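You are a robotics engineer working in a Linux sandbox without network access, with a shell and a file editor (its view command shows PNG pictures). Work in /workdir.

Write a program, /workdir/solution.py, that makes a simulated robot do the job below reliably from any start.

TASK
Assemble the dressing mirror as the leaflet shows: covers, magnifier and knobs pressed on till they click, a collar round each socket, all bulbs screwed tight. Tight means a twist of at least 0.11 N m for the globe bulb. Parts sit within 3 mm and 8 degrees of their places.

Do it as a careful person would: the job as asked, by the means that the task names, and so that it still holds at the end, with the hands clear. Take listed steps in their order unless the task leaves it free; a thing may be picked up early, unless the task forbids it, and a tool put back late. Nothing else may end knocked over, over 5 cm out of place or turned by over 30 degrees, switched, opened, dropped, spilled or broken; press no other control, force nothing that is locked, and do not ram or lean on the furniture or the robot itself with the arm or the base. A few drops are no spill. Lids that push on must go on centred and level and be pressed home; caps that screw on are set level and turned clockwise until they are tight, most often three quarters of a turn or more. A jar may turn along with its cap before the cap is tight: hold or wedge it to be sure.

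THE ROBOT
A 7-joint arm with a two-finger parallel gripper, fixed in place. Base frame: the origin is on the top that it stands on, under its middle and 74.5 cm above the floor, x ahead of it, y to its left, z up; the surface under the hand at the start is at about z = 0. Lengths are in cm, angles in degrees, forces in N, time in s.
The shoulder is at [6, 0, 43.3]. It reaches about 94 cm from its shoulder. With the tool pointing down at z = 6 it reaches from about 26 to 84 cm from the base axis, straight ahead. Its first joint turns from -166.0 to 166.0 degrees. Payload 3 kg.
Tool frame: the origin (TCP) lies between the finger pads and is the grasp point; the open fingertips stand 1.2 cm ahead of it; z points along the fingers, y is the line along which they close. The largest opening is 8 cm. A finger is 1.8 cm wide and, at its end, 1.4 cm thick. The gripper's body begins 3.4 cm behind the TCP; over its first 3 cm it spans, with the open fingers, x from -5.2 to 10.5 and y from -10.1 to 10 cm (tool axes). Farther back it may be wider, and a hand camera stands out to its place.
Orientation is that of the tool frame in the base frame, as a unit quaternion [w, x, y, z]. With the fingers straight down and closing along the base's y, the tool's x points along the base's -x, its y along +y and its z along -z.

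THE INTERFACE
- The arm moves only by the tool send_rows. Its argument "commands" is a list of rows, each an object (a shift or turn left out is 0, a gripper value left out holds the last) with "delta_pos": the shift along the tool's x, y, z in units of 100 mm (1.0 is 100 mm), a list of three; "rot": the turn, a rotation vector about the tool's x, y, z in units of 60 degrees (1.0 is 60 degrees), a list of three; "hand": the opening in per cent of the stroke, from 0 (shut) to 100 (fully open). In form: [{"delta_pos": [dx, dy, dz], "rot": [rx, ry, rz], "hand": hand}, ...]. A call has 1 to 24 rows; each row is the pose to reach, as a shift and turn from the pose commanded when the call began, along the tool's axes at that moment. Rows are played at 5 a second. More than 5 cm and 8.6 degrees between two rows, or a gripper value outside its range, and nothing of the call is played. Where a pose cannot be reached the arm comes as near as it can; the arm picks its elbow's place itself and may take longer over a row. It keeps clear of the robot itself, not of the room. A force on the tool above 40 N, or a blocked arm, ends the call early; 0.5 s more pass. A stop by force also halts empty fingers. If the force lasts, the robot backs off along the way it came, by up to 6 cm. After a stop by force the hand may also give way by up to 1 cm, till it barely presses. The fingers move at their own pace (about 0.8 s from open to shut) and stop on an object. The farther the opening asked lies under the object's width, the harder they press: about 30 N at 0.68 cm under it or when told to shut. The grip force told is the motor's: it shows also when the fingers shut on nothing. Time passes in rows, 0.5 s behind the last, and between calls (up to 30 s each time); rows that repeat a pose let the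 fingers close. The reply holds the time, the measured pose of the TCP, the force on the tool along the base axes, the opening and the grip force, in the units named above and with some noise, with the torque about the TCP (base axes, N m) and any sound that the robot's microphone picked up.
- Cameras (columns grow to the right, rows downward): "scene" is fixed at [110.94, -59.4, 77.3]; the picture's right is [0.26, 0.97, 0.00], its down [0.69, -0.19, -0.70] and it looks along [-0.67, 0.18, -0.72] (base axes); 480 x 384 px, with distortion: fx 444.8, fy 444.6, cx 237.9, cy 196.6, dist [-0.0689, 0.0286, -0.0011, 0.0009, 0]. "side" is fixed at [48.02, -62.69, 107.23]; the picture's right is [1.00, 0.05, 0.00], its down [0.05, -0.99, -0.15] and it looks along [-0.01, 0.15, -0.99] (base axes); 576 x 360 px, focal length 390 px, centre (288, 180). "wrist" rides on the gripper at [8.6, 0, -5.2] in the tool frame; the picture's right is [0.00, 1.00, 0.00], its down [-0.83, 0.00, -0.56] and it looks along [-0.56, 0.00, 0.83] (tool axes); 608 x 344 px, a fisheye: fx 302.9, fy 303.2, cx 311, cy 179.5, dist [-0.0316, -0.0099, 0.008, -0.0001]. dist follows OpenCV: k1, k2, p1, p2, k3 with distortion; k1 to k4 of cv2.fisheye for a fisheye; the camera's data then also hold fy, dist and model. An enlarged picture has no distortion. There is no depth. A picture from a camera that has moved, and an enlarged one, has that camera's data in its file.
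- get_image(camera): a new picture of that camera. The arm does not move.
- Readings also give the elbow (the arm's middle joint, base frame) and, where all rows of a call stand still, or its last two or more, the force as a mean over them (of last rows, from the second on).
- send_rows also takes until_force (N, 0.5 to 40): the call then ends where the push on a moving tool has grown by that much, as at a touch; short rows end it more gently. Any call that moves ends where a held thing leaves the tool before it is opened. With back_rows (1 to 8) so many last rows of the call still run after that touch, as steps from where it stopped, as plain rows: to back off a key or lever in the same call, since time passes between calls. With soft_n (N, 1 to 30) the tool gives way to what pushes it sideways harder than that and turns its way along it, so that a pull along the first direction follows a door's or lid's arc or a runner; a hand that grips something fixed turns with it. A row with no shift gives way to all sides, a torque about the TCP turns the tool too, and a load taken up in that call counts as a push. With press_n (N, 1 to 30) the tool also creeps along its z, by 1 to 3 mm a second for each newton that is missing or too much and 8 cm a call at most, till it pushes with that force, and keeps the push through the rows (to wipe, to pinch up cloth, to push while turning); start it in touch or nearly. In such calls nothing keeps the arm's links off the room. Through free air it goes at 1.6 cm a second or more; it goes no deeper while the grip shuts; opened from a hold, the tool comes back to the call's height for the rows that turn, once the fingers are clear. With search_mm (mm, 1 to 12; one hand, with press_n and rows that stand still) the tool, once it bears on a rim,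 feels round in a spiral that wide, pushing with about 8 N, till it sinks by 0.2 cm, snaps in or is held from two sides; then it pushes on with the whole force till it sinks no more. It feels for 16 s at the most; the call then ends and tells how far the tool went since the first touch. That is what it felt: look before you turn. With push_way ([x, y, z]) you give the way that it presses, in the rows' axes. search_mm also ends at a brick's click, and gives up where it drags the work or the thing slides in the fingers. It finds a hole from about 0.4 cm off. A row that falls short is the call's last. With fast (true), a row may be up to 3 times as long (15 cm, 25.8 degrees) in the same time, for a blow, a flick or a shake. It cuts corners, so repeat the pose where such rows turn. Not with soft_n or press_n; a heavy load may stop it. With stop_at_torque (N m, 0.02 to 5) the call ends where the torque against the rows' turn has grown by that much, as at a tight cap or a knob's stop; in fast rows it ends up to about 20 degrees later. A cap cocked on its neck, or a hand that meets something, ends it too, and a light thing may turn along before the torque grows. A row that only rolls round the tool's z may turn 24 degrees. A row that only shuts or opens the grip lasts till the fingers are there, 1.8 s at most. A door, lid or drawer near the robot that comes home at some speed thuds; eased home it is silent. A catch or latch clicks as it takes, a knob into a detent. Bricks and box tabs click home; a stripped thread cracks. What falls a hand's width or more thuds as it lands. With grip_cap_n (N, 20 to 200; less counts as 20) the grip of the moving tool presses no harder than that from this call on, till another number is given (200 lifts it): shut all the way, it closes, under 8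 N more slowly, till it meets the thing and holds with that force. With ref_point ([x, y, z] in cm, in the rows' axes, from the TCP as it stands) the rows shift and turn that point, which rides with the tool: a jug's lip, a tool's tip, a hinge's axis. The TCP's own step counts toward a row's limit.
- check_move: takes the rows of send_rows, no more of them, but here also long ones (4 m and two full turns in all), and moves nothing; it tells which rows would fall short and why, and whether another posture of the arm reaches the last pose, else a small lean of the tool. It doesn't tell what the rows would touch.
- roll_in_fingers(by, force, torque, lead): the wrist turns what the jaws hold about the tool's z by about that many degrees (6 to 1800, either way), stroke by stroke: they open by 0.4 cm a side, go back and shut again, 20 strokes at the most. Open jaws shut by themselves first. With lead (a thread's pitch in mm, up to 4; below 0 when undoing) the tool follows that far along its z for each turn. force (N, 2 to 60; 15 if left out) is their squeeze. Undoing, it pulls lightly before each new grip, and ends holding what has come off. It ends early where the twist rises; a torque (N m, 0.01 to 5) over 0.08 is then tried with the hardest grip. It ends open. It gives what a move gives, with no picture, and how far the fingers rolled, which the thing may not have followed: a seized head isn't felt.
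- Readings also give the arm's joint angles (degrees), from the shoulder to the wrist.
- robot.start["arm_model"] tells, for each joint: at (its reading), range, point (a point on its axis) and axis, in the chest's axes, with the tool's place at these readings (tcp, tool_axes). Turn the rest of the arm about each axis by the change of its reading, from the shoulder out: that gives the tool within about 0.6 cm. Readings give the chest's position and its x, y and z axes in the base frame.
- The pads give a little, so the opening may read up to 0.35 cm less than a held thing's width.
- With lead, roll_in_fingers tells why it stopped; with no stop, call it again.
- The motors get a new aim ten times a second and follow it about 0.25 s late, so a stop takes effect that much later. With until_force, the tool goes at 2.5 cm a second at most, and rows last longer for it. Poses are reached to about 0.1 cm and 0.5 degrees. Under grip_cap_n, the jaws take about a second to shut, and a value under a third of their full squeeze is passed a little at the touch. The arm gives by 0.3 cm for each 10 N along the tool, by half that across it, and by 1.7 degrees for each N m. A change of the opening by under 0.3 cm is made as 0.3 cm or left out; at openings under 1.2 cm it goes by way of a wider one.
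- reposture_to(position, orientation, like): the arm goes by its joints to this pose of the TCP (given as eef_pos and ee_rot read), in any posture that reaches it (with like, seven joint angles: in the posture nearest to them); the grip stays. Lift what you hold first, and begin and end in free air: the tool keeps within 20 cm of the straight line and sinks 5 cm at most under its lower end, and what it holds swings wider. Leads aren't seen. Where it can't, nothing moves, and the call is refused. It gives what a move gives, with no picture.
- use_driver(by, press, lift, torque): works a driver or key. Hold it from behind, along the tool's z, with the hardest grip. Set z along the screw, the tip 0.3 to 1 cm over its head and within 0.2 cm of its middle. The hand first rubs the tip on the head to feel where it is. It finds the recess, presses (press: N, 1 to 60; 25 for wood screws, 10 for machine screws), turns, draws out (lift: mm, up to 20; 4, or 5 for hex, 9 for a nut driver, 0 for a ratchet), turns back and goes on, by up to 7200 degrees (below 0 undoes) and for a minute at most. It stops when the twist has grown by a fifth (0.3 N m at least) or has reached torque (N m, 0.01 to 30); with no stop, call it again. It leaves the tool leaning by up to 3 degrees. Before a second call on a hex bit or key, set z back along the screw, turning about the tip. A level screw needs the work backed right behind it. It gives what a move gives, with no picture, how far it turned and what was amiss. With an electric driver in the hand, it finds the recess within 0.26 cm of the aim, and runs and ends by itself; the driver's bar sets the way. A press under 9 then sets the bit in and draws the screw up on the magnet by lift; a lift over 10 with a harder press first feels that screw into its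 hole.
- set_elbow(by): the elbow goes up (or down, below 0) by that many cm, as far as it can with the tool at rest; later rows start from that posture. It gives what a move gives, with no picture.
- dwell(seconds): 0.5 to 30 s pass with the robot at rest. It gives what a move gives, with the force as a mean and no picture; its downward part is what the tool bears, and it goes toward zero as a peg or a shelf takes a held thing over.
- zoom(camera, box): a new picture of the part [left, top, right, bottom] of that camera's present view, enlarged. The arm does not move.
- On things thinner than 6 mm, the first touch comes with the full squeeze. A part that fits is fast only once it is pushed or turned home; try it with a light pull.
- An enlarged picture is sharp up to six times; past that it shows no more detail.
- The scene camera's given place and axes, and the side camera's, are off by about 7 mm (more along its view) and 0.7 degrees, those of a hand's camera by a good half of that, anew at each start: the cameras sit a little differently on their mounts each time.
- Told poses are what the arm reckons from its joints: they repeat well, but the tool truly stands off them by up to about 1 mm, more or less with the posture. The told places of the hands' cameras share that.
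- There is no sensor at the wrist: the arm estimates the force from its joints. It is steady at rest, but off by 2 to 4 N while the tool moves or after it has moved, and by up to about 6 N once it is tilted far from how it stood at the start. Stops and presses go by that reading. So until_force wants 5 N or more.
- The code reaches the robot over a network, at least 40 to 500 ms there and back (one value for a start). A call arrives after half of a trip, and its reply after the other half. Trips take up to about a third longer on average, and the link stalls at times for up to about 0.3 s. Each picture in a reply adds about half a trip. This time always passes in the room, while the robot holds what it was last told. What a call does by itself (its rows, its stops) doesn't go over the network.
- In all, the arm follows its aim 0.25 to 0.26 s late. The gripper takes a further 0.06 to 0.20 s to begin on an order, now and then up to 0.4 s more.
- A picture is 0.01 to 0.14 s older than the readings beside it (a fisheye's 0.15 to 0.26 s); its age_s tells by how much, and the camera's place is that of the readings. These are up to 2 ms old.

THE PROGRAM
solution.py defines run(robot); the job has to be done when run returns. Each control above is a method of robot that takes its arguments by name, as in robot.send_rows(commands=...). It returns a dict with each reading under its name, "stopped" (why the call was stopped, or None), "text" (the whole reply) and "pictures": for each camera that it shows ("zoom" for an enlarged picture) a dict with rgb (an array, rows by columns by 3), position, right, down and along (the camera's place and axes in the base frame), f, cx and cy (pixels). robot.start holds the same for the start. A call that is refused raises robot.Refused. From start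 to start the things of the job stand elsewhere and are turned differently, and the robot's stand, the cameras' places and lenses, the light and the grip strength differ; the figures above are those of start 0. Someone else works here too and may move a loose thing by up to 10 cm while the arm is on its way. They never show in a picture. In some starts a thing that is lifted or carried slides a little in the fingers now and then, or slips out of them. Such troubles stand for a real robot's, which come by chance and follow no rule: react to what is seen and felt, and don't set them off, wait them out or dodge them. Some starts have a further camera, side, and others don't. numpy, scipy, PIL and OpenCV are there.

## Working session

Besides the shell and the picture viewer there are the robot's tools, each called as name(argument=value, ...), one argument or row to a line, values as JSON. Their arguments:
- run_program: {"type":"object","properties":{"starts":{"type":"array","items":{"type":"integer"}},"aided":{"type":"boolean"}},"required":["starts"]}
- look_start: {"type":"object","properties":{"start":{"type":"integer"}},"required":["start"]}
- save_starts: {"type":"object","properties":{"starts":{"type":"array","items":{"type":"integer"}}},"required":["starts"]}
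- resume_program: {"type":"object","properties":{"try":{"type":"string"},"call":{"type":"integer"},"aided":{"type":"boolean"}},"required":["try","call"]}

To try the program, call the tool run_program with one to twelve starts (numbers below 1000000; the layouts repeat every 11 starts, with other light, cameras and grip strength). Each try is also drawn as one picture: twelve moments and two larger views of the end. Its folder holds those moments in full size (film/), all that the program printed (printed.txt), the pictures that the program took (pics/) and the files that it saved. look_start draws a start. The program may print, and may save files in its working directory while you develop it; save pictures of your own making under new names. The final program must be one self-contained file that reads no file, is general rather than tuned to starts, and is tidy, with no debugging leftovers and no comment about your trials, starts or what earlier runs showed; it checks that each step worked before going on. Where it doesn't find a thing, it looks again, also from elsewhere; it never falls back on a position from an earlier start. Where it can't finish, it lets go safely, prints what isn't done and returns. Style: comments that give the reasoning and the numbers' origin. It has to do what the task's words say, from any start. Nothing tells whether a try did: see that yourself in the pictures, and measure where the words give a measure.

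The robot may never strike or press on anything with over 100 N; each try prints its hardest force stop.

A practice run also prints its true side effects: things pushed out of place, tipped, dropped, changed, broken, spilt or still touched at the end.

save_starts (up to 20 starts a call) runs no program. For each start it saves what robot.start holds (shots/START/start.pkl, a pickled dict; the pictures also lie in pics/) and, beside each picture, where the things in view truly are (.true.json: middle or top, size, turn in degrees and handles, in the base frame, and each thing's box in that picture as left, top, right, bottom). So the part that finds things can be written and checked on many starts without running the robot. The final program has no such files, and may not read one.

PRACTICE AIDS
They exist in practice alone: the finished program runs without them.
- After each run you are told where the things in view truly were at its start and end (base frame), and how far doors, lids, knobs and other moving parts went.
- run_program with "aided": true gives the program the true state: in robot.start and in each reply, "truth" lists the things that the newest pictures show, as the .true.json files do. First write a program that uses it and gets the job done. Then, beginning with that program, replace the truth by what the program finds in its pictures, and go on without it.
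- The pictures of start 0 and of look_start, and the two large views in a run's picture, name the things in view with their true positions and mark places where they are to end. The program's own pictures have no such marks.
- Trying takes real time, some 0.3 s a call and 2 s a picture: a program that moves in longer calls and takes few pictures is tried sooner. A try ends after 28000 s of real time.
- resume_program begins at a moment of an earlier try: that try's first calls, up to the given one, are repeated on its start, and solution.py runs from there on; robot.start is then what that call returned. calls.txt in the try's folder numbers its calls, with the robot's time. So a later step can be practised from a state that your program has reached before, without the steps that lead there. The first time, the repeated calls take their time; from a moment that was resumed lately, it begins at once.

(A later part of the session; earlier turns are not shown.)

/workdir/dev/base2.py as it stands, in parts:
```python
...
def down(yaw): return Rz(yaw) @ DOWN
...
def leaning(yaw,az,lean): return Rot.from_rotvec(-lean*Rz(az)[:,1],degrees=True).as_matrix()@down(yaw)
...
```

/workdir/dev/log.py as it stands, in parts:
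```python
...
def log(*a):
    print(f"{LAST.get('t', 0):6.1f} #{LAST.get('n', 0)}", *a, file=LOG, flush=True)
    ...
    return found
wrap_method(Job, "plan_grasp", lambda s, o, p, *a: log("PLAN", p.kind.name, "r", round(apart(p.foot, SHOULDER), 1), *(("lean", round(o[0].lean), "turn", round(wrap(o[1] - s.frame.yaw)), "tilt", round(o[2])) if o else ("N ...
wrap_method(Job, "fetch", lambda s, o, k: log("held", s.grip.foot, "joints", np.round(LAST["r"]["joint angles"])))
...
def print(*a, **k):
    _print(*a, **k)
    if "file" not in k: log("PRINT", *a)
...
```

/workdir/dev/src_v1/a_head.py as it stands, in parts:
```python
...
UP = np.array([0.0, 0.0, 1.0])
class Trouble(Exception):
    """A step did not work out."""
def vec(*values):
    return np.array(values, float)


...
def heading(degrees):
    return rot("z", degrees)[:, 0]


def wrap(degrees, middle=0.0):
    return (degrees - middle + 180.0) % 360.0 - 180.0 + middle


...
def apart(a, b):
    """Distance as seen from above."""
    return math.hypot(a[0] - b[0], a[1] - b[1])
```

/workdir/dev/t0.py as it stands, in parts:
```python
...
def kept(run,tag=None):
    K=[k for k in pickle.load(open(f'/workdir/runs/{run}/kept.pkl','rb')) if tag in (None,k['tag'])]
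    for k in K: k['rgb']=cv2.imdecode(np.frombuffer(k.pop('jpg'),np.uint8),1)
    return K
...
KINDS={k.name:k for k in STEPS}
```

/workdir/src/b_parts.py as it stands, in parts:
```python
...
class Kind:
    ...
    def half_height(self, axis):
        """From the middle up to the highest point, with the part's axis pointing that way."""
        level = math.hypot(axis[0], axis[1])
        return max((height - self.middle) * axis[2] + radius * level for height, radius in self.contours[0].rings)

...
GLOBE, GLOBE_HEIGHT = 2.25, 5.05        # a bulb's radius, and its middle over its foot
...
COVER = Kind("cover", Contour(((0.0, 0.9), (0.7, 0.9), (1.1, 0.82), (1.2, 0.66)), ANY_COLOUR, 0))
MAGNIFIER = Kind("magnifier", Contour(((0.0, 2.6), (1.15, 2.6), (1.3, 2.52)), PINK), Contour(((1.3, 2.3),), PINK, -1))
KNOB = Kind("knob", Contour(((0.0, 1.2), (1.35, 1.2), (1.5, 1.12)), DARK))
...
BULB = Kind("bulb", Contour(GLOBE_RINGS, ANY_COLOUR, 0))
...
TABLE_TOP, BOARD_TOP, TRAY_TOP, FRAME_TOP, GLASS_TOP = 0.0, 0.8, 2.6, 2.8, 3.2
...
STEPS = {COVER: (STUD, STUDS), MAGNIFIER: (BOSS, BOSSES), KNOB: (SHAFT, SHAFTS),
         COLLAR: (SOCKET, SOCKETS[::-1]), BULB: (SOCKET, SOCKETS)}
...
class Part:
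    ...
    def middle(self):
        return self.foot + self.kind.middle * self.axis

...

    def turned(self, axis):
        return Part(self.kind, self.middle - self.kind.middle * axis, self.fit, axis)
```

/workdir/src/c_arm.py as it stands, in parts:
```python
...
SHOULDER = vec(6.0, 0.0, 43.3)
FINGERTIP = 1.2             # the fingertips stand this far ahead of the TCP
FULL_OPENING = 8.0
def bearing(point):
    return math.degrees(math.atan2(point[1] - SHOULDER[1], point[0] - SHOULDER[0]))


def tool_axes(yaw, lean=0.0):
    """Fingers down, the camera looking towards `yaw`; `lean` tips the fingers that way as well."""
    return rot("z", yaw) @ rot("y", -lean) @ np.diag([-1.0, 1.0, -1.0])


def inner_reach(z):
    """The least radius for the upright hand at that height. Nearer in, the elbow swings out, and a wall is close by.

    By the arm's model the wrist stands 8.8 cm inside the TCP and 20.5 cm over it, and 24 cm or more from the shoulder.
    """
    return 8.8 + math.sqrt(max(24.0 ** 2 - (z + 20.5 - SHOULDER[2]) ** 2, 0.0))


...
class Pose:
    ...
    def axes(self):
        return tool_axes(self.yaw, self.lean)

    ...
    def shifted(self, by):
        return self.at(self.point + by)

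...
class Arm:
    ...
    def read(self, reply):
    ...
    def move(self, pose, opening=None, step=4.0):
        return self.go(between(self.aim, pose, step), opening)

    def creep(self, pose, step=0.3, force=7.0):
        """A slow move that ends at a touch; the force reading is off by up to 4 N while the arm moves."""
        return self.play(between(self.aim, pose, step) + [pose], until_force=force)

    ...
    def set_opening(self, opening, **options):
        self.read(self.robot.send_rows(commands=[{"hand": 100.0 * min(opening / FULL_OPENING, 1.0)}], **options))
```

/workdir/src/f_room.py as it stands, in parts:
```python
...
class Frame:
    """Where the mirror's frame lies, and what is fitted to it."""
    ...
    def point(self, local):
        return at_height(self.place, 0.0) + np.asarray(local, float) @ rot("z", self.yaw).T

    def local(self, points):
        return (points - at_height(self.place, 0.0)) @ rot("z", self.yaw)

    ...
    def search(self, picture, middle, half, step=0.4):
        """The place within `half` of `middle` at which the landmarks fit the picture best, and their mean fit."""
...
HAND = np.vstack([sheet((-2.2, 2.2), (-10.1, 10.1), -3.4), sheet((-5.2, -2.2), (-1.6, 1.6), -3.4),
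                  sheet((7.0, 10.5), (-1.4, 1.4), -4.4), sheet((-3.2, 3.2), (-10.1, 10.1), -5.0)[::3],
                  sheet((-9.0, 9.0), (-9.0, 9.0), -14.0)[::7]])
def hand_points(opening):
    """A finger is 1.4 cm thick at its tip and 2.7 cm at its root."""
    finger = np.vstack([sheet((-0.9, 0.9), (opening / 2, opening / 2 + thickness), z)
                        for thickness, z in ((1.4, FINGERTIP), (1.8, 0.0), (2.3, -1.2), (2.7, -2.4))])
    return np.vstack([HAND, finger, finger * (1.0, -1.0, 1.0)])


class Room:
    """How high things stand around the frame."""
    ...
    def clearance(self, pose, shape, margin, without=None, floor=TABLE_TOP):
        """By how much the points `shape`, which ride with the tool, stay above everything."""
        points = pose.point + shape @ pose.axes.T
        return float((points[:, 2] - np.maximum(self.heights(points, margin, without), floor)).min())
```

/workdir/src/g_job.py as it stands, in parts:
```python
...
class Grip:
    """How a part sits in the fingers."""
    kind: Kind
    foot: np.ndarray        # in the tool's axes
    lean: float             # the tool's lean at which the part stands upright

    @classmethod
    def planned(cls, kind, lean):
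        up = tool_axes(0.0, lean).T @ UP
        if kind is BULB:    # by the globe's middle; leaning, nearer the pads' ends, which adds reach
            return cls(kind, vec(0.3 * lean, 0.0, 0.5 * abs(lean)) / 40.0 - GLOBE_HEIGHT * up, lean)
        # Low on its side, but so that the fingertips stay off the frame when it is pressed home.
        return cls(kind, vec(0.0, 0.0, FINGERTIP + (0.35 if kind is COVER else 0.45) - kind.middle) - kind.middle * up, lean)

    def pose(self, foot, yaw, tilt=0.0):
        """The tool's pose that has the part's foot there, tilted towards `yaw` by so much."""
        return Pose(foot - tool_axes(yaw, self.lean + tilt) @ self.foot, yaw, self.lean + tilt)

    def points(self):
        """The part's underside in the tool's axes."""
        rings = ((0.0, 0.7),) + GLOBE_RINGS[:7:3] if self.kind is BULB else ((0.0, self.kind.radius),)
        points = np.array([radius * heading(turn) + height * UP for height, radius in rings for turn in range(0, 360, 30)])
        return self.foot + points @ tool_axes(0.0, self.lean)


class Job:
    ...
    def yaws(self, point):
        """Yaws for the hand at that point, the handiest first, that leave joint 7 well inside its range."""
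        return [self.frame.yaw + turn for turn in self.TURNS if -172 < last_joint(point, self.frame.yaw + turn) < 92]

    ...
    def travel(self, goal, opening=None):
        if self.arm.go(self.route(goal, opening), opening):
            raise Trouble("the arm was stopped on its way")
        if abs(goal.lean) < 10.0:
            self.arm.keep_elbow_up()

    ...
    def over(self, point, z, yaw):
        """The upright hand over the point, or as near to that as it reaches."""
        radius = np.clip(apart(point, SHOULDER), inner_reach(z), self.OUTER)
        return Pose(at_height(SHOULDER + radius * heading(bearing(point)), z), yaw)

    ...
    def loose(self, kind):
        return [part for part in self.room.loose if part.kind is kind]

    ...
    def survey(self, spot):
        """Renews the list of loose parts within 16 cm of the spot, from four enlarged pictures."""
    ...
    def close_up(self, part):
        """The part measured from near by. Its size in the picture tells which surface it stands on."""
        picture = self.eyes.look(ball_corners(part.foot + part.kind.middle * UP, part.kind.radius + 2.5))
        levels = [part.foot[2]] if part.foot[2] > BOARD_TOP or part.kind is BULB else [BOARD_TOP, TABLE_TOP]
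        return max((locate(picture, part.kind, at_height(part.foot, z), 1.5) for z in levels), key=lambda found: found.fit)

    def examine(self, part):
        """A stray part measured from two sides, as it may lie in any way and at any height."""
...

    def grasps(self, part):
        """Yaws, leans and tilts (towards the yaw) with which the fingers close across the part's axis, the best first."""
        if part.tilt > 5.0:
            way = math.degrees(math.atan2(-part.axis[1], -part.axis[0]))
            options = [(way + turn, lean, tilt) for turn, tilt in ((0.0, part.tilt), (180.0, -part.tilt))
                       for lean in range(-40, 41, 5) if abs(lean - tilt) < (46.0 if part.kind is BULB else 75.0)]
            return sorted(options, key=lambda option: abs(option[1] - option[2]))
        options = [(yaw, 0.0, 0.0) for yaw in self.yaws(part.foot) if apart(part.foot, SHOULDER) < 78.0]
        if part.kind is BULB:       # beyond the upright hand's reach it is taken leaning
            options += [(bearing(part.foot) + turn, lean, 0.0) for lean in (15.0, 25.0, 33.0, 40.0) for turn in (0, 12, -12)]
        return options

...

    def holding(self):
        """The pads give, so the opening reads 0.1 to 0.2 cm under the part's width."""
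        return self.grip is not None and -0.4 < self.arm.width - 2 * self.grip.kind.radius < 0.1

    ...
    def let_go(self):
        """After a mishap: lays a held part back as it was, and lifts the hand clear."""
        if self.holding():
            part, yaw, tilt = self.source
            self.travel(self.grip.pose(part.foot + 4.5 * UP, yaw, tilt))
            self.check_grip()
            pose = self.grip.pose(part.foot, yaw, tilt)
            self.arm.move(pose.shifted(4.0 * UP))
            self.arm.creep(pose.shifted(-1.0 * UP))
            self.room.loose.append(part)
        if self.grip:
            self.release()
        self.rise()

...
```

View /workdir/pics/x3.png

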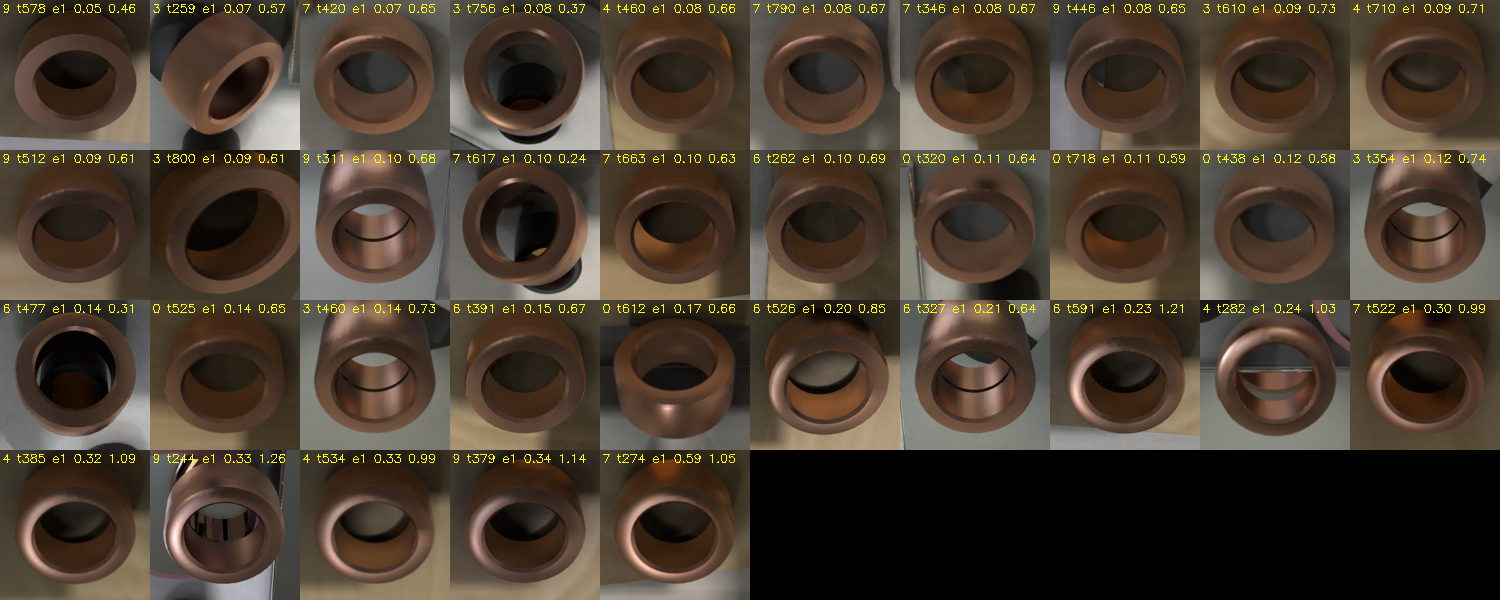

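```bash
cd /workdir && python3 - <<'E'
p='src/g_job.py'; s=open(p).read()
def cut(a,b,new):
    global s
    i=s.index(a); j=s.index(b,i); s=s[:i]+new+s[j:]
cut("    @classmethod\n    def planned","    def pose(self, foot, yaw, tilt=0.0):",'''    @classmethod
    def planned(cls, kind, lean, aside=0.0, higher=0.0):
        """The usual grip, or one that is so far `aside` on the pads and `higher` by that share of the part."""
        up = tool_axes(0.0, lean).T @ UP
        if kind is BULB:    # by the globe's middle; leaning, nearer the pads' ends, which adds reach
            return cls(kind, vec(0.3 * lean, 0.0, 0.5 * abs(lean)) / 40.0 - GLOBE_HEIGHT * up, lean)
        # Low on its side, but so that the fingertips stay 0.35 or 0.45 cm off the frame when it is pressed home.
        height = (0.55 if kind is COVER else 0.65) + higher * kind.height
        return cls(kind, vec(aside, 0.0, FINGERTIP - 0.2) - height * up, lean)

''')
cut("    def grasps(self, part):","    def holding(self):",'''    def ways(self, part):
        """Yaws and leans with which the fingers close across the part's axis, the best first."""
        radius, out, ways = apart(part.foot, SHOULDER), bearing(part.foot), []
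        if not part.tilt:
            # At either end of the upright hand's reach the part is taken leaning.
            if radius < inner_reach(part.top + 4.0):
                ways += [(out + turn, -25.0) for turn in (0, 15, -15)]
            if radius < 78.0:
                ways += [(yaw, 0.0) for yaw in self.yaws(part.foot)]
            if part.kind is BULB:
                return ways + [(out + turn, lean) for lean in (15.0, 25.0, 33.0, 40.0) for turn in (0, 12, -12)]
        costs = {}
        for yaw in math.degrees(math.atan2(part.axis[1], part.axis[0])) + np.arange(0.0, 360.0, 15.0):
            askew = abs(part.axis @ heading(yaw + 90.0))
            for lean in (0.0, -12.0, 12.0, -25.0, 25.0, -40.0, 40.0):
                to_right = abs(lean - part.tilt_towards(yaw))
                # Flat pads straighten a cylinder, but not a globe; and a bulb cannot be stood up and taken anew.
                if askew < 0.02 and to_right < 46.0 if part.kind is BULB else askew < 0.3:
                    costs[yaw, lean] = 60.0 * askew + 0.4 * abs(lean) + max(to_right - 25.0, 0.0)
        return ways + sorted(costs, key=costs.get)

    def plan_grasp(self, part):
        """A grip, the tool's pose and the opening for it, within reach and with room for the hand; else None."""
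        kind, out, ways = part.kind, heading(bearing(part.foot)), self.ways(part)
        floor = part.middle[2] - kind.half_height(-part.axis)
        failed = max(part.tries - 1, 0)     # what has not worked goes to the end of the list
        # The arm is coarse at either end of its reach, so keep some in hand if possible. Tight fits come last.
        for spare, gap, tight in ((1.0, 0.6, False), (0.0, 0.6, False), (0.0, 0.35, True)):
            opening = 2 * (kind.radius + gap)
            shape = hand_points(opening)
            for yaw, lean in ways[failed:] + ways[:failed]:
                tilt = part.tilt_towards(yaw)
                foot = part.turned(tool_axes(yaw, tilt) @ -UP).foot
                # A leaning finger has one low corner; the part is held near that.
                holds = [(np.clip(lean / 50.0, -0.4, 0.4), 0.0)]
                if tight:
                    holds += [(aside, higher) for higher in (0.0, 0.3) for aside in (0.0, 0.55, -0.55)]
                for hold in holds:
                    grip = Grip.planned(kind, lean - tilt, *hold)
                    pose = grip.pose(foot, yaw, tilt)
                    if self.room.clearance(pose, shape, gap / 2, part.foot, floor) > 0.1:
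                        if self.can_travel(self.viewpoint(part, pose), pose.shifted(5.0 * UP),
                                           pose.shifted(spare * out), pose.shifted(-spare * out), pose):
                            return grip, pose, opening
                        break
        return None

    def viewpoint(self, part, grasp):
        """From where to measure a part that is to be taken in the pose `grasp`."""
        if grasp.lean < 0.0 and not part.stray:
            return grasp.shifted(6.0 * UP)
        return self.over(part.middle, part.top + 6.0, grasp.yaw)

    def approach(self, part):
        """Goes over the part and measures it. Returns the plan for its grasp."""
        part.tries += 1
        plan = None if part.stray else self.plan_grasp(part)
        self.travel(self.viewpoint(part, plan[1] if plan else Pose(part.foot, self.yaws(part.foot)[0])), FULL_OPENING)
        found = self.examine(part) if part.stray else self.close_up(part)
        if found.fit < 0.33:
            self.room.loose.remove(part)
            self.mistaken.append(part)
            self.survey(part.foot)
            raise Trouble(f"the {part.kind.name} is not where it was seen")
        part.foot, part.axis = found.foot, found.axis
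        plan = self.plan_grasp(part)
        if not plan:
            raise Trouble(f"the fingers cannot get at the {part.kind.name}")
        return plan

    def fetch(self, part):
        arm, kind = self.arm, part.kind
        grip, pose, opening = self.approach(part)
        self.travel(pose.shifted((part.top - part.middle[2] + 3.0) * UP), opening)
        # Beside the board a fingertip may land on its edge; that leaves enough of the part to hold.
        if arm.creep(pose, step=0.5) and np.linalg.norm(arm.point - pose.point) > 0.45:
            raise Trouble(f"the fingers were stopped short of the {kind.name}")
        self.room.loose.remove(part)
        arm.set_opening(0.0, grip_cap_n=25 if kind is BULB else 40)
        self.grip = Grip(kind, arm.axes.T @ (part.foot - arm.point) * (1.0, 0.0, 1.0), grip.lean)
        self.source = part, pose.yaw, pose.lean - grip.lean
        if not part.stray and part.foot[2] <= BOARD_TOP:
            self.spare = part.foot
        if not self.holding() or arm.move(arm.aim.shifted(3.0 * UP), step=0.75) or not self.holding():
            raise Trouble(f"the {kind.name} is not in the fingers")
        if kind is not BULB and (part.tilt or abs(grip.lean) > 30.0):
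            self.source = self.standing_place() or self.source
            raise Trouble(f"the {kind.name} has to be stood up first")

    def standing_place(self):
        """Where and how to set the held part down. These parts are flat: from a tilt of 50 degrees they tip onto their feet."""
        part = Part(self.grip.kind, self.spare)
        part.stray = True
        most = 25.0 if abs(self.grip.lean) < 70.0 else 40.0
        tilt = np.clip(self.grip.lean, -most, most) - self.grip.lean
        for turn in self.TURNS:
            pose = self.grip.pose(part.foot, bearing(part.foot) + turn, tilt)
            lowest = pose.shifted(self.drop(pose, 0.0) * UP)
            if (lowest.point[2] < pose.point[2] + 3.0 and self.room.clearance(lowest, hand_points(self.arm.width + 1.2), 0.5) > 0.0
                    and self.can_travel(pose.shifted(4.5 * UP), pose)):
                return part, pose.yaw, tilt
        return None

    def drop(self, pose, least):
        """How far over the pose, if over `least`, the hand has to stay for its body to keep off things."""
        return max(0.4 - self.room.clearance(pose, HAND, 0.0, floor=BOARD_TOP), least)

''')
s=s.replace('''        """The pads give, so the opening reads 0.1 to 0.2 cm under the part's width."""
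        return self.grip is not None and -0.4 < self.arm.width - 2 * self.grip.kind.radius < 0.1''','''        """The pads give, so the opening reads 0.1 to 0.2 cm under the part's width; a part held askew is wider."""
        return self.grip is not None and -0.4 < self.arm.width - 2 * self.grip.kind.radius < 0.35''')
s=s.replace("self.arm.creep(pose.shifted(-1.0 * UP))","self.arm.creep(pose.shifted(self.drop(pose, -1.0) * UP))")
s=s.replace("self.drop(","self.headroom(").replace("def drop(","def headroom(")
open(p,'w').write(s)
p='src/b_parts.py'; s=open(p).read()
s=s.replace('''    def turned(self, axis):''','''    def tilt_towards(self, yaw):
        """By how much its foot points towards `yaw`."""
        return math.degrees(math.atan2(-self.axis @ heading(yaw), self.axis[2]))

    def turned(self, axis):''')
open(p,'w').write(s)
p='dev/log.py'; s=open(p).read()
s=s.replace('''("lean", round(o[0].lean), "turn", round(wrap(o[1] - s.frame.yaw)), "tilt", round(o[2]))''','''("lean", round(o[1].lean), "turn", round(wrap(o[1].yaw - s.frame.yaw)), "grip", round(o[0].lean), o[0].foot, round(o[2], 1))''')
open(p,'w').write(s)
E
cat > dev/x4.py <<'E'
exec(open('/workdir/dev/t0.py').read())
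import re
class J(Job):
    def __init__(s): pass
    def can_travel(s,*a): return True
for run in sys.argv[1:]:
    L=open(f'runs/{run}/log.txt').read().split('\n'); K=kept(run,'measure'); last=[]
    for k in K:
        c=Part(KINDS[k['kind']],k['foot'],k['fit'],k['axis']); c.stray=True
        if k['fit']<.3 or any(np.linalg.norm(c.middle-l)<.3 for l in last): continue
        last.append(c.middle)
        adj=[l for l in L if 'adjust' in l and float(l.split()[0])<k['t']][-1]
        j=J(); j.frame=Frame([float(x) for x in re.search(r'\[(.*?)\]',adj).group(1).split()]); j.room=Room(j.frame)
        j.frame.fitted={(kk,seat) for kk in (COVER,MAGNIFIER,KNOB) for seat in STEPS[kk][1]}
        P=open(f'runs/{run}/film.png') and None
        if run.endswith('7'):
            j.room.loose=[Part(BULB,vec(x,y,.8)) for x,y in ((66.2,-50.8),(65.6,-42.8),(65,-34.8),(74.9,-34.1))]; j.room.holes=[p.foot for p in j.room.loose]
        if c.middle[2]<1.8 and c.middle[2]>1.4: continue
        t0=time.time(); o=j.plan_grasp(c)
        print(run,round(k['t']),j.frame.local(c.middle),round(c.tilt),o and ("lean",round(o[1].lean),"turn",round(wrap(o[1].yaw-j.frame.yaw)),"grip",round(o[0].lean),o[0].foot,round(o[2],1)),round(time.time()-t0,1))
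E
python3 dev/x4.py 020_start{0,3,4,6,7,9} 018_start3
```

```text
020_start0 320 [-9.37 -3.39  3.62] 0 ('lean', 0, 'turn', 90, 'grip', 0, array([0.  , 0.  , 2.13]), 4.3) 0.3
020_start0 438 [16.43  5.93  0.83] 0 ('lean', 0, 'turn', 0, 'grip', 0, array([0.  , 0.  , 1.65]), 4.8) 0.0
020_start0 612 [-14.45  -7.51   2.34] 73 ('lean', -25, 'turn', 0, 'grip', -98, array([-1.04,  0.  ,  0.91]), 4.8) 0.0
020_start3 259 [ 6.3  -7.33  4.45] 42 ('lean', 12, 'turn', -126, 'grip', -29, array([-0.08,  0.  ,  1.57]), 4.8) 0.0
020_start3 354 [ 2.48 -2.76  4.  ] 0 ('lean', 0, 'turn', 90, 'grip', 0, array([0.  , 0.  , 1.65]), 4.8) 0.0
020_start3 460 [2.48 0.16 3.99] 0 ('lean', 0, 'turn', 0, 'grip', 0, array([0.  , 0.  , 1.65]), 4.8) 0.0
020_start3 756 [-11.81  -1.04   4.42] 40 ('lean', -12, 'turn', -138, 'grip', 28, array([0.07, 0.  , 1.57]), 4.8) 0.0
020_start4 282 [ 3.48 -5.5   3.96] 15 ('lean', 0, 'turn', 75, 'grip', -14, array([-0.16,  0.  ,  1.63]), 4.8) 0.0
020_start6 327 [4.92 0.19 4.03] 0 ('lean', 0, 'turn', 0, 'grip', 0, array([0.  , 0.  , 1.65]), 4.8) 0.0
020_start6 477 [-11.13  -7.41   4.55] 45 ('lean', -25, 'turn', 148, 'grip', 20, array([-0.18,  0.  ,  1.61]), 4.8) 0.0
020_start7 420 [17.41 13.5   0.79] 0 ('lean', 0, 'turn', -45, 'grip', 0, array([0.55, 0.  , 1.65]), 4.3) 0.4
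020_start7 617 [-12.13  -0.73   4.45] 40 ('lean', -12, 'turn', -155, 'grip', 28, array([0.07, 0.  , 1.57]), 4.8) 0.0
020_start7 790 [15.44 12.19  0.79] 0 ('lean', 0, 'turn', 24, 'grip', 0, array([-0.55,  0.  ,  2.13]), 4.3) 0.4
020_start9 244 [-0.33 -7.06  4.98] 0 ('lean', 0, 'turn', 0, 'grip', 0, array([0.  , 0.  , 1.65]), 4.8) 0.0
020_start9 311 [-5.14  0.55  4.  ] 0 ('lean', 0, 'turn', 0, 'grip', 0, array([0.  , 0.  , 1.65]), 4.8) 0.0
018_start3 160 [-12.07 -12.72   2.42] 58 ('lean', -40, 'turn', -90, 'grip', 18, array([-0.19,  0.  ,  1.62]), 6.4) 0.0
```

```bash
cd /workdir && ls && cat build.sh && wc -l src/*.py dev/*.py && cat src/a_head.py src/b_parts.py
```

```text
build.sh
dev
mont.py
pics
runs
shots
solution.py
src
start0
#!/bin/bash
# usage: build.sh [extra dev files]
cd /workdir && cat src/*.py "$@" > solution.py && python3 -c "import ast;ast.parse(open('solution.py').read())" && wc -l solution.py
    48 src/a_head.py
   105 src/b_parts.py
   197 src/c_arm.py
    75 src/d_cam.py
   184 src/e_see.py
   166 src/f_room.py
   568 src/g_job.py
    86 dev/base.py
    84 dev/base2.py
    35 dev/collect.py
    67 dev/drop.py
    15 dev/elbow.py
    76 dev/log.py
    12 dev/m1.py
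    31 dev/m2.py
    22 dev/m3.py
    10 dev/m4.py
    10 dev/m5.py
     2 dev/nobulb.py
     2 dev/onlybulb.py
    23 dev/slip.py
    26 dev/stat.py
    23 dev/t0.py
    11 dev/t1.py
    21 dev/t2.py
    16 dev/t3.py
    21 dev/t4.py
    21 dev/t5.py
    30 dev/t6.py
    13 dev/t7.py
     5 dev/t8.py
    11 dev/t9.py
    10 dev/u1.py
    13 dev/u2.py
    21 dev/u3.py
    12 dev/u4.py
     9 dev/u5.py
    27 dev/u6.py
    13 dev/u7.py
     6 dev/u8.py
     6 dev/v1.py
    10 dev/v2.py
    70 dev/vis0.py
    10 dev/w1.py
    24 dev/w2.py
    17 dev/w3.py
    16 dev/x2.py
    24 dev/x3.py
    20 dev/x4.py
  2324 total
"""Assembles the dressing mirror in the leaflet's order: covers, magnifier, knobs, collars, bulbs.

Lengths are in cm, angles in degrees, forces in N. Every part is a turned shape of known size, so it is
found by laying its outline over the pictures. The frame's six sockets also calibrate the hand camera.
"""
import math
from dataclasses import dataclass

import cv2
import numpy as np
from scipy.optimize import least_squares
from scipy.spatial.transform import Rotation

UP = np.array([0.0, 0.0, 1.0])


class Trouble(Exception):
    """A step did not work out."""


def vec(*values):
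    return np.array(values, float)


def unit(vectors):
    return vectors / np.maximum(np.linalg.norm(vectors, axis=-1, keepdims=True), 1e-9)


def rot(axis, degrees):
    return Rotation.from_euler(axis, degrees, degrees=True).as_matrix()


def heading(degrees):
    return rot("z", degrees)[:, 0]


def wrap(degrees, middle=0.0):
    return (degrees - middle + 180.0) % 360.0 - 180.0 + middle


def at_height(point, z):
    return vec(point[0], point[1], z)


def apart(a, b):
    """Distance as seen from above."""
    return math.hypot(a[0] - b[0], a[1] - b[1])



# ------------------------------------------------------------------------------------------ the parts
# All sizes are measured on hand-camera pictures of the kit.

# Weights on the logarithms of red, green and blue. Those that sum to zero are blind to shadows.
DARK = ((-0.33, -0.33, -0.33),)
RED = ((2.0, -2.0, 0.0),)
PINK = ((1.0, -2.0, 1.0),)
YELLOW = ((2.0, 0.0, -2.0),)
ANY_COLOUR = ((0.6, 0.6, 0.6), (3.0, 0.0, -3.0))


@dataclass(frozen=True)
class Contour:
    """The outline of a turned shape, given as rings (height over the foot, radius)."""
    rings: tuple
    tint: tuple
    sign: int = 1           # 1: the inside has more of the tint, -1: less, 0: either
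    shows: str = "all"      # of a piece of a longer shape only the "tip" or the "flanks" are edges


class Kind:
    """A shape to look for: its outline first, then any rim inside it."""

    def __init__(self, name, *contours):
        self.name, self.contours = name, contours
        heights, radii = zip(*contours[0].rings)
        self.height, self.middle, self.radius = heights[-1], (heights[0] + heights[-1]) / 2, max(radii)

    @property
    def silhouette(self):
        return Kind(self.name, self.contours[0])

    def half_height(self, axis):
        """From the middle up to the highest point, with the part's axis pointing that way."""
        level = math.hypot(axis[0], axis[1])
        return max((height - self.middle) * axis[2] + radius * level for height, radius in self.contours[0].rings)

    def on_glass(self):
        """The shape together with its mirror image."""
        first = self.contours[0]
        rings = tuple((-height, radius) for height, radius in first.rings[::-1]) + first.rings
        return Kind(self.name, Contour(rings, first.tint, first.sign), *self.contours[1:])


GLOBE, GLOBE_HEIGHT = 2.25, 5.05        # a bulb's radius, and its middle over its foot
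PITCH = 0.28                            # of its thread
GLOBE_RINGS = tuple((GLOBE_HEIGHT + GLOBE * math.sin(a), GLOBE * math.cos(a)) for a in np.radians(range(-60, 91, 10)))

COVER = Kind("cover", Contour(((0.0, 0.9), (0.7, 0.9), (1.1, 0.82), (1.2, 0.66)), ANY_COLOUR, 0))
MAGNIFIER = Kind("magnifier", Contour(((0.0, 2.6), (1.15, 2.6), (1.3, 2.52)), PINK), Contour(((1.3, 2.3),), PINK, -1))
KNOB = Kind("knob", Contour(((0.0, 1.2), (1.35, 1.2), (1.5, 1.12)), DARK))
COLLAR = Kind("collar", Contour(((0.0, 1.8), (1.35, 1.8), (1.6, 1.66)), RED), Contour(((1.6, 1.3),), ANY_COLOUR, 0))
BULB = Kind("bulb", Contour(GLOBE_RINGS, ANY_COLOUR, 0))
BARE_BULB = Kind("bulb", *BULB.contours, Contour(((-0.05, 0.2), (0.1, 0.37), (0.5, 0.68)), ANY_COLOUR, 0, "tip"),
                 Contour(((0.5, 0.685), (1.7, 0.685)), ANY_COLOUR, 0, "flanks"))
SOCKET = Kind("socket", Contour(((0.0, 1.1), (1.65, 1.1), (1.8, 0.95)), DARK))
MOUTH = Kind("socket's mouth", Contour(((1.75, 0.8),), YELLOW))
BOSS = Kind("boss", Contour(((0.0, 1.2), (0.6, 1.2)), DARK))
STUD = Kind("stud", Contour(((0.42, 0.45), (0.5, 0.37)), YELLOW)).on_glass()
SHAFT = Kind("shaft", Contour(((0.0, 0.3), (0.9, 0.3)), ANY_COLOUR, 0))

TABLE_TOP, BOARD_TOP, TRAY_TOP, FRAME_TOP, GLASS_TOP = 0.0, 0.8, 2.6, 2.8, 3.2

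# Where the parts' feet belong, from the frame's middle; its y points from the boss to the studs.
STUDS = ((-5.0, 8.6, GLASS_TOP), (5.0, 8.6, GLASS_TOP))
BOSSES = ((0.0, -8.6, FRAME_TOP),)
SHAFTS = ((-5.8, -8.6, FRAME_TOP), (5.8, -8.6, FRAME_TOP))
SOCKETS = tuple((x, y, FRAME_TOP) for x in (-10.5, 10.5) for y in (7.8, 0.0, -7.8))

# The leaflet's order: each kind of part, what it goes onto, and where.
STEPS = {COVER: (STUD, STUDS), MAGNIFIER: (BOSS, BOSSES), KNOB: (SHAFT, SHAFTS),
         COLLAR: (SOCKET, SOCKETS[::-1]), BULB: (SOCKET, SOCKETS)}

# How far over its place a part rests on its peg before it is pressed or screwed home.
RESTS = {COVER: 0.15, MAGNIFIER: 0.15, KNOB: 0.2, COLLAR: 0.0, BULB: 0.9}


class Part:
    def __init__(self, kind, foot, fit=1.0, axis=UP):
        self.kind, self.foot, self.axis = kind, foot, axis
        self.fit = fit          # how well its outline matched
        self.tries = 0          # how often the hand has set out for it
        self.stray = False      # whether it may have fallen to where it lies

    @property
    def middle(self):
        return self.foot + self.kind.middle * self.axis

    @property
    def tilt(self):
        return math.degrees(math.acos(np.clip(self.axis[2], -1.0, 1.0)))

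    @property
    def top(self):
        return self.middle[2] + self.kind.half_height(self.axis)

    def tilt_towards(self, yaw):
        """By how much its foot points towards `yaw`."""
        return math.degrees(math.atan2(-self.axis @ heading(yaw), self.axis[2]))

    def turned(self, axis):
        return Part(self.kind, self.middle - self.kind.middle * axis, self.fit, axis)
```

```bash
cd /workdir && cat src/c_arm.py src/d_cam.py
```

```text
# ------------------------------------------------------------------------------------------ the arm

SHOULDER = vec(6.0, 0.0, 43.3)
FINGERTIP = 1.2             # the fingertips stand this far ahead of the TCP
FULL_OPENING = 8.0


def bearing(point):
    return math.degrees(math.atan2(point[1] - SHOULDER[1], point[0] - SHOULDER[0]))


def tool_axes(yaw, lean=0.0):
    """Fingers down, the camera looking towards `yaw`; `lean` tips the fingers that way as well."""
    return rot("z", yaw) @ rot("y", -lean) @ np.diag([-1.0, 1.0, -1.0])


def inner_reach(z):
    """The least radius for the upright hand at that height. Nearer in, the elbow swings out, and a wall is close by.

    By the arm's model the wrist stands 8.8 cm inside the TCP and 20.5 cm over it, and 24 cm or more from the shoulder.
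    """
    return 8.8 + math.sqrt(max(24.0 ** 2 - (z + 20.5 - SHOULDER[2]) ** 2, 0.0))


def last_joint(point, yaw):
    """Joint 7 with the elbow upright; its range is -209 to 119, so -45 is its middle."""
    return wrap(bearing(point) - yaw, -45.0)


@dataclass
class Pose:
    point: np.ndarray
    yaw: float
    lean: float = 0.0

    @property
    def axes(self):
        return tool_axes(self.yaw, self.lean)

    def at(self, point):
        return Pose(np.array(point, float), self.yaw, self.lean)

    def shifted(self, by):
        return self.at(self.point + by)

    def raised_to(self, z):
        return self.at(at_height(self.point, z))


def between(start, end, step, arc=False):
    """Poses from `start` to `end`, within a row's limits, turning the way that joint 7 has room for.

    With `arc` the way bends round the shoulder instead of cutting across the stand.
    """
    swing = wrap(bearing(end.point) - bearing(start.point))
    turn = swing - (last_joint(end.point, end.yaw) - last_joint(start.point, start.yaw))
    radii = apart(start.point, SHOULDER), apart(end.point, SHOULDER)
    length = np.linalg.norm(end.point - start.point)
    if arc:
        length = math.hypot(length, math.radians(swing) * max(radii) / 2)
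    count = max(1, math.ceil(length / step), math.ceil(math.hypot(turn, end.lean - start.lean) / 8.0))
    poses = []
    for share in np.arange(1, count + 1) / count:
        point = start.point + share * (end.point - start.point)
        if arc:
            out = heading(bearing(start.point) + share * swing) * (radii[0] + share * (radii[1] - radii[0]))
            point = at_height(SHOULDER + out, point[2])
        poses.append(Pose(point, start.yaw + share * turn, start.lean + share * (end.lean - start.lean)))
    return poses


class Arm:
    """Moves in the base frame. Rows count from the commanded pose, which is not told, so it is tracked here."""

    # Variances of a pose in cm and radians: how closely the arm comes to rest at it, and how little it may be known.
    AT_REST = np.diag([0.05 ** 2] * 3 + [0.004 ** 2] * 3)
    UNKNOWN = np.diag([1.0] * 3 + [0.01 ** 2] * 3)
    GIVE = 0.03                     # cm for each newton along the tool

    def __init__(self, robot):
        self.robot = robot
        self.snapped = False        # whether a snap was heard since this was last cleared
        self.read(robot.start)
        self.adopt()

    def read(self, reply):
        self.point = np.array(reply["eef_pos"], float)
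        w, x, y, z = reply["ee_rot"]
        self.axes = Rotation.from_quat([x, y, z, w]).as_matrix()
        self.width, self.joints, self.elbow = reply["width"], reply["joint angles"], np.array(reply["elbow"], float)
        self.load = reply["force"][2]       # with which the tool bears down
        self.snapped |= "snap" in str(reply.get("heard"))
        return reply

    def adopt(self):
        """The robot has chosen the commanded pose itself: start again from the measured one."""
        yaw = math.degrees(math.atan2(-self.axes[0, 1], self.axes[1, 1]))
        lean = math.degrees(math.atan2(self.axes[:, 2] @ heading(yaw), -self.axes[2, 2]))
        self.aim, self.aim_axes, self.doubt = Pose(self.point.copy(), yaw, lean), self.axes.copy(), self.UNKNOWN

    def advance(self, pose):
        """Any error in the commanded axes has bent the way to this pose."""
        spread = np.eye(6)
        spread[:3, 3:] = np.cross(pose.point - self.aim.point, np.eye(3))
        self.aim, self.aim_axes, self.doubt = pose, pose.axes, spread @ self.doubt @ spread.T

    def settle(self):
        """Where the tool rests in free air tells where it is commanded to be: a Kalman filter's update."""
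        gain = self.doubt @ np.linalg.inv(self.doubt + self.AT_REST)
        turn = Rotation.from_matrix(self.axes @ self.aim_axes.T).as_rotvec()
        change = gain @ np.concatenate([self.point - self.aim.point, turn])
        self.aim = self.aim.shifted(change[:3])
        self.aim_axes = Rotation.from_rotvec(change[3:]).as_matrix() @ self.aim_axes
        self.doubt = self.doubt - gain @ self.doubt + 0.01 * self.AT_REST

    def rows(self, poses, opening=None):
        rows = []
        for pose in poses:
            row = {"delta_pos": (self.aim_axes.T @ (pose.point - self.aim.point) / 10.0).tolist(),
                   "rot": (Rotation.from_matrix(self.aim_axes.T @ pose.axes).as_rotvec(degrees=True) / 60.0).tolist()}
            if opening is not None:
                row["hand"] = 100.0 * min(opening / FULL_OPENING, 1.0)
            rows.append(row)
        return rows

    def reaches(self, *poses):
        return "fall short" not in self.robot.check_move(commands=self.rows(poses))["text"]

    def play(self, poses, opening=None, **options):
        """Plays poses; returns "" when they all ran, else "touch", "short" or "stop"."""
        for first in range(0, len(poses), 24):
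            part, origin = poses[first:first + 24], self.aim.point
            reply = self.read(self.robot.send_rows(commands=self.rows(part, opening), **options))
            why = reply["stopped"] or ""
            if "as much as was asked" in why and "row's line" in why:
                line = unit(part[-1].point - origin)
                self.advance(part[-1].at(origin + line * ((self.point - origin) @ line)))
                self.doubt[:3, :3] += np.outer(line, line)
                return "touch"
            if why or "out of reach" in reply["text"]:
                self.adopt()
                return "stop" if why else "short"
            self.advance(part[-1])
        return ""

    def go(self, poses, opening=None):
        """A move through free air. Where the commanded pose was not well known, a second one makes up for that."""
        goal = poses[-1]
        for _ in range(2):
            ended = self.play(poses + [goal], opening)
            if ended:
                return ended
            self.settle()
            if np.linalg.norm(self.aim.point - goal.point) < 0.1:
                break
            poses = between(self.aim, goal, 0.5)
        return ""

    def move(self, pose, opening=None, step=4.0):
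        return self.go(between(self.aim, pose, step), opening)

    def creep(self, pose, step=0.3, force=7.0):
        """A slow move that ends at a touch; the force reading is off by up to 4 N while the arm moves."""
        return self.play(between(self.aim, pose, step) + [pose], until_force=force)

    def feel_around(self, reach):
        """From a rim, spirals out by up to `reach` till the held part sinks in."""
        down = (self.aim_axes.T @ -UP).tolist()
        self.read(self.robot.send_rows(commands=[{}] * 6, press_n=10, push_way=down, search_mm=10 * reach))
        self.adopt()

    def press_till_snap(self, lowest):
        """The arm is a spring, so aiming deeper presses harder, and nothing strikes if the part gives way.

        Push fits take up to about 25 N, and the reading may be 4 N off; at 40 N the robot would stop.
        """
        for _ in range(7):
            if self.snapped or self.load > 31.0 or self.point[2] < lowest:
                break
            if self.play([self.aim.shifted(-self.GIVE * min(10.0, 34.0 - self.load) * UP)] * 3):
                break
        self.play([self.aim.raised_to(self.point[2] + 0.05)] * 2)

    def keep_elbow_up(self):
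        if abs((self.elbow - SHOULDER) @ heading(bearing(self.point) + 90.0)) > 8.0:
            self.read(self.robot.set_elbow(by=20))

    def straighten(self):
        """The arm's own choice of posture may wind up the shoulder, which costs reach. Needs room round the hand."""
        x, y, z, w = Rotation.from_matrix(self.aim.axes).as_quat()
        upright = [bearing(self.point), 10.0, 0.0, 130.0, 0.0, 40.0, last_joint(self.point, self.aim.yaw)]
        self.read(self.robot.reposture_to(position=self.aim.point.tolist(), orientation=[w, x, y, z], like=upright))
        self.adopt()

    def set_opening(self, opening, **options):
        self.read(self.robot.send_rows(commands=[{"hand": 100.0 * min(opening / FULL_OPENING, 1.0)}], **options))

# ------------------------------------------------------------------------------------------ pictures

def project(picture, points):
    """Pixels (counted from the picture's corner) of base-frame points."""
    rel = np.asarray(points, float) - picture["position"]
    x, y, z = rel @ picture["right"], rel @ picture["down"], rel @ picture["along"]
    k = picture.get("dist")
    if picture.get("model") == "fisheye":
        radius = np.hypot(x, y) + 1e-9
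        angle = np.minimum(np.arctan2(radius, z), 1.6)
        scale = angle * (1 + k[0] * angle ** 2 + k[1] * angle ** 4 + k[2] * angle ** 6 + k[3] * angle ** 8) / radius
        a, b = x * scale, y * scale
    else:
        a, b = x / np.maximum(z, 1e-2), y / np.maximum(z, 1e-2)
        if k is not None:
            square = np.minimum(a * a + b * b, 1.0)
            scale = 1 + k[0] * square + k[1] * square ** 2 + k[4] * square ** 3
            a, b = (a * scale + 2 * k[2] * a * b + k[3] * (square + 2 * a * a),
                    b * scale + 2 * k[3] * a * b + k[2] * (square + 2 * b * b))
    return np.stack([picture["cx"] + picture["f"] * a, picture["cy"] + picture.get("fy", picture["f"]) * b], -1)


def in_view(picture, points):
    pixels = project(picture, points)
    return ((pixels > 0) & (pixels < picture["rgb"].shape[1::-1])).all(-1)


def camera_axes(picture):
    return np.stack([picture["right"], picture["down"], picture["along"]], 1)


def placed(picture, position, axes):
    return dict(picture, position=position, right=axes[:, 0], down=axes[:, 1], along=axes[:, 2])


def corrected(picture, error):
    """The picture with its camera shifted by error[:3] and turned by error[3:], in the camera's own axes."""
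    axes = camera_axes(picture)
    turn = Rotation.from_rotvec(error[3:], degrees=True).as_matrix()
    return placed(picture, picture["position"] + axes @ error[:3], axes @ turn)


def box_corners(low, high):
    return np.array([[x, y, z] for x in (low[0], high[0]) for y in (low[1], high[1]) for z in (low[2], high[2])])


def ball_corners(middle, radius):
    return middle + radius * np.vstack([np.eye(3), -np.eye(3), box_corners([-0.6] * 3, [0.6] * 3)])


class Eyes:
    """The hand camera. Its enlarged pictures are sharper than the plain ones and free of distortion."""

    def __init__(self, robot, arm):
        self.robot, self.arm = robot, arm
        self.lens = robot.start["pictures"]["wrist"]
        self.mount = arm.axes.T @ (self.lens["position"] - arm.point), arm.axes.T @ camera_axes(self.lens)
        self.error = np.zeros(6)        # how the camera truly sits, against what is told

    def view(self):
        """The camera's data for the plain picture that it would take now."""
        arm = self.arm
        return corrected(placed(self.lens, arm.point + arm.axes @ self.mount[0], arm.axes @ self.mount[1]), self.error)

    def told(self, points):
        """A picture that holds the points, as far as the camera sees them, with the camera's told place."""
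        size = np.array(self.lens["rgb"].shape[1::-1])
        pixels = project(self.view(), points)
        low = np.clip(pixels.min(0), 0, size - 30).astype(int)
        high = np.clip(pixels.max(0), low + 30, size).astype(int)
        return dict(self.robot.zoom(camera="wrist", box=[*low.tolist(), *high.tolist()])["pictures"]["zoom"])

    def look(self, points):
        return corrected(self.told(points), self.error)
```

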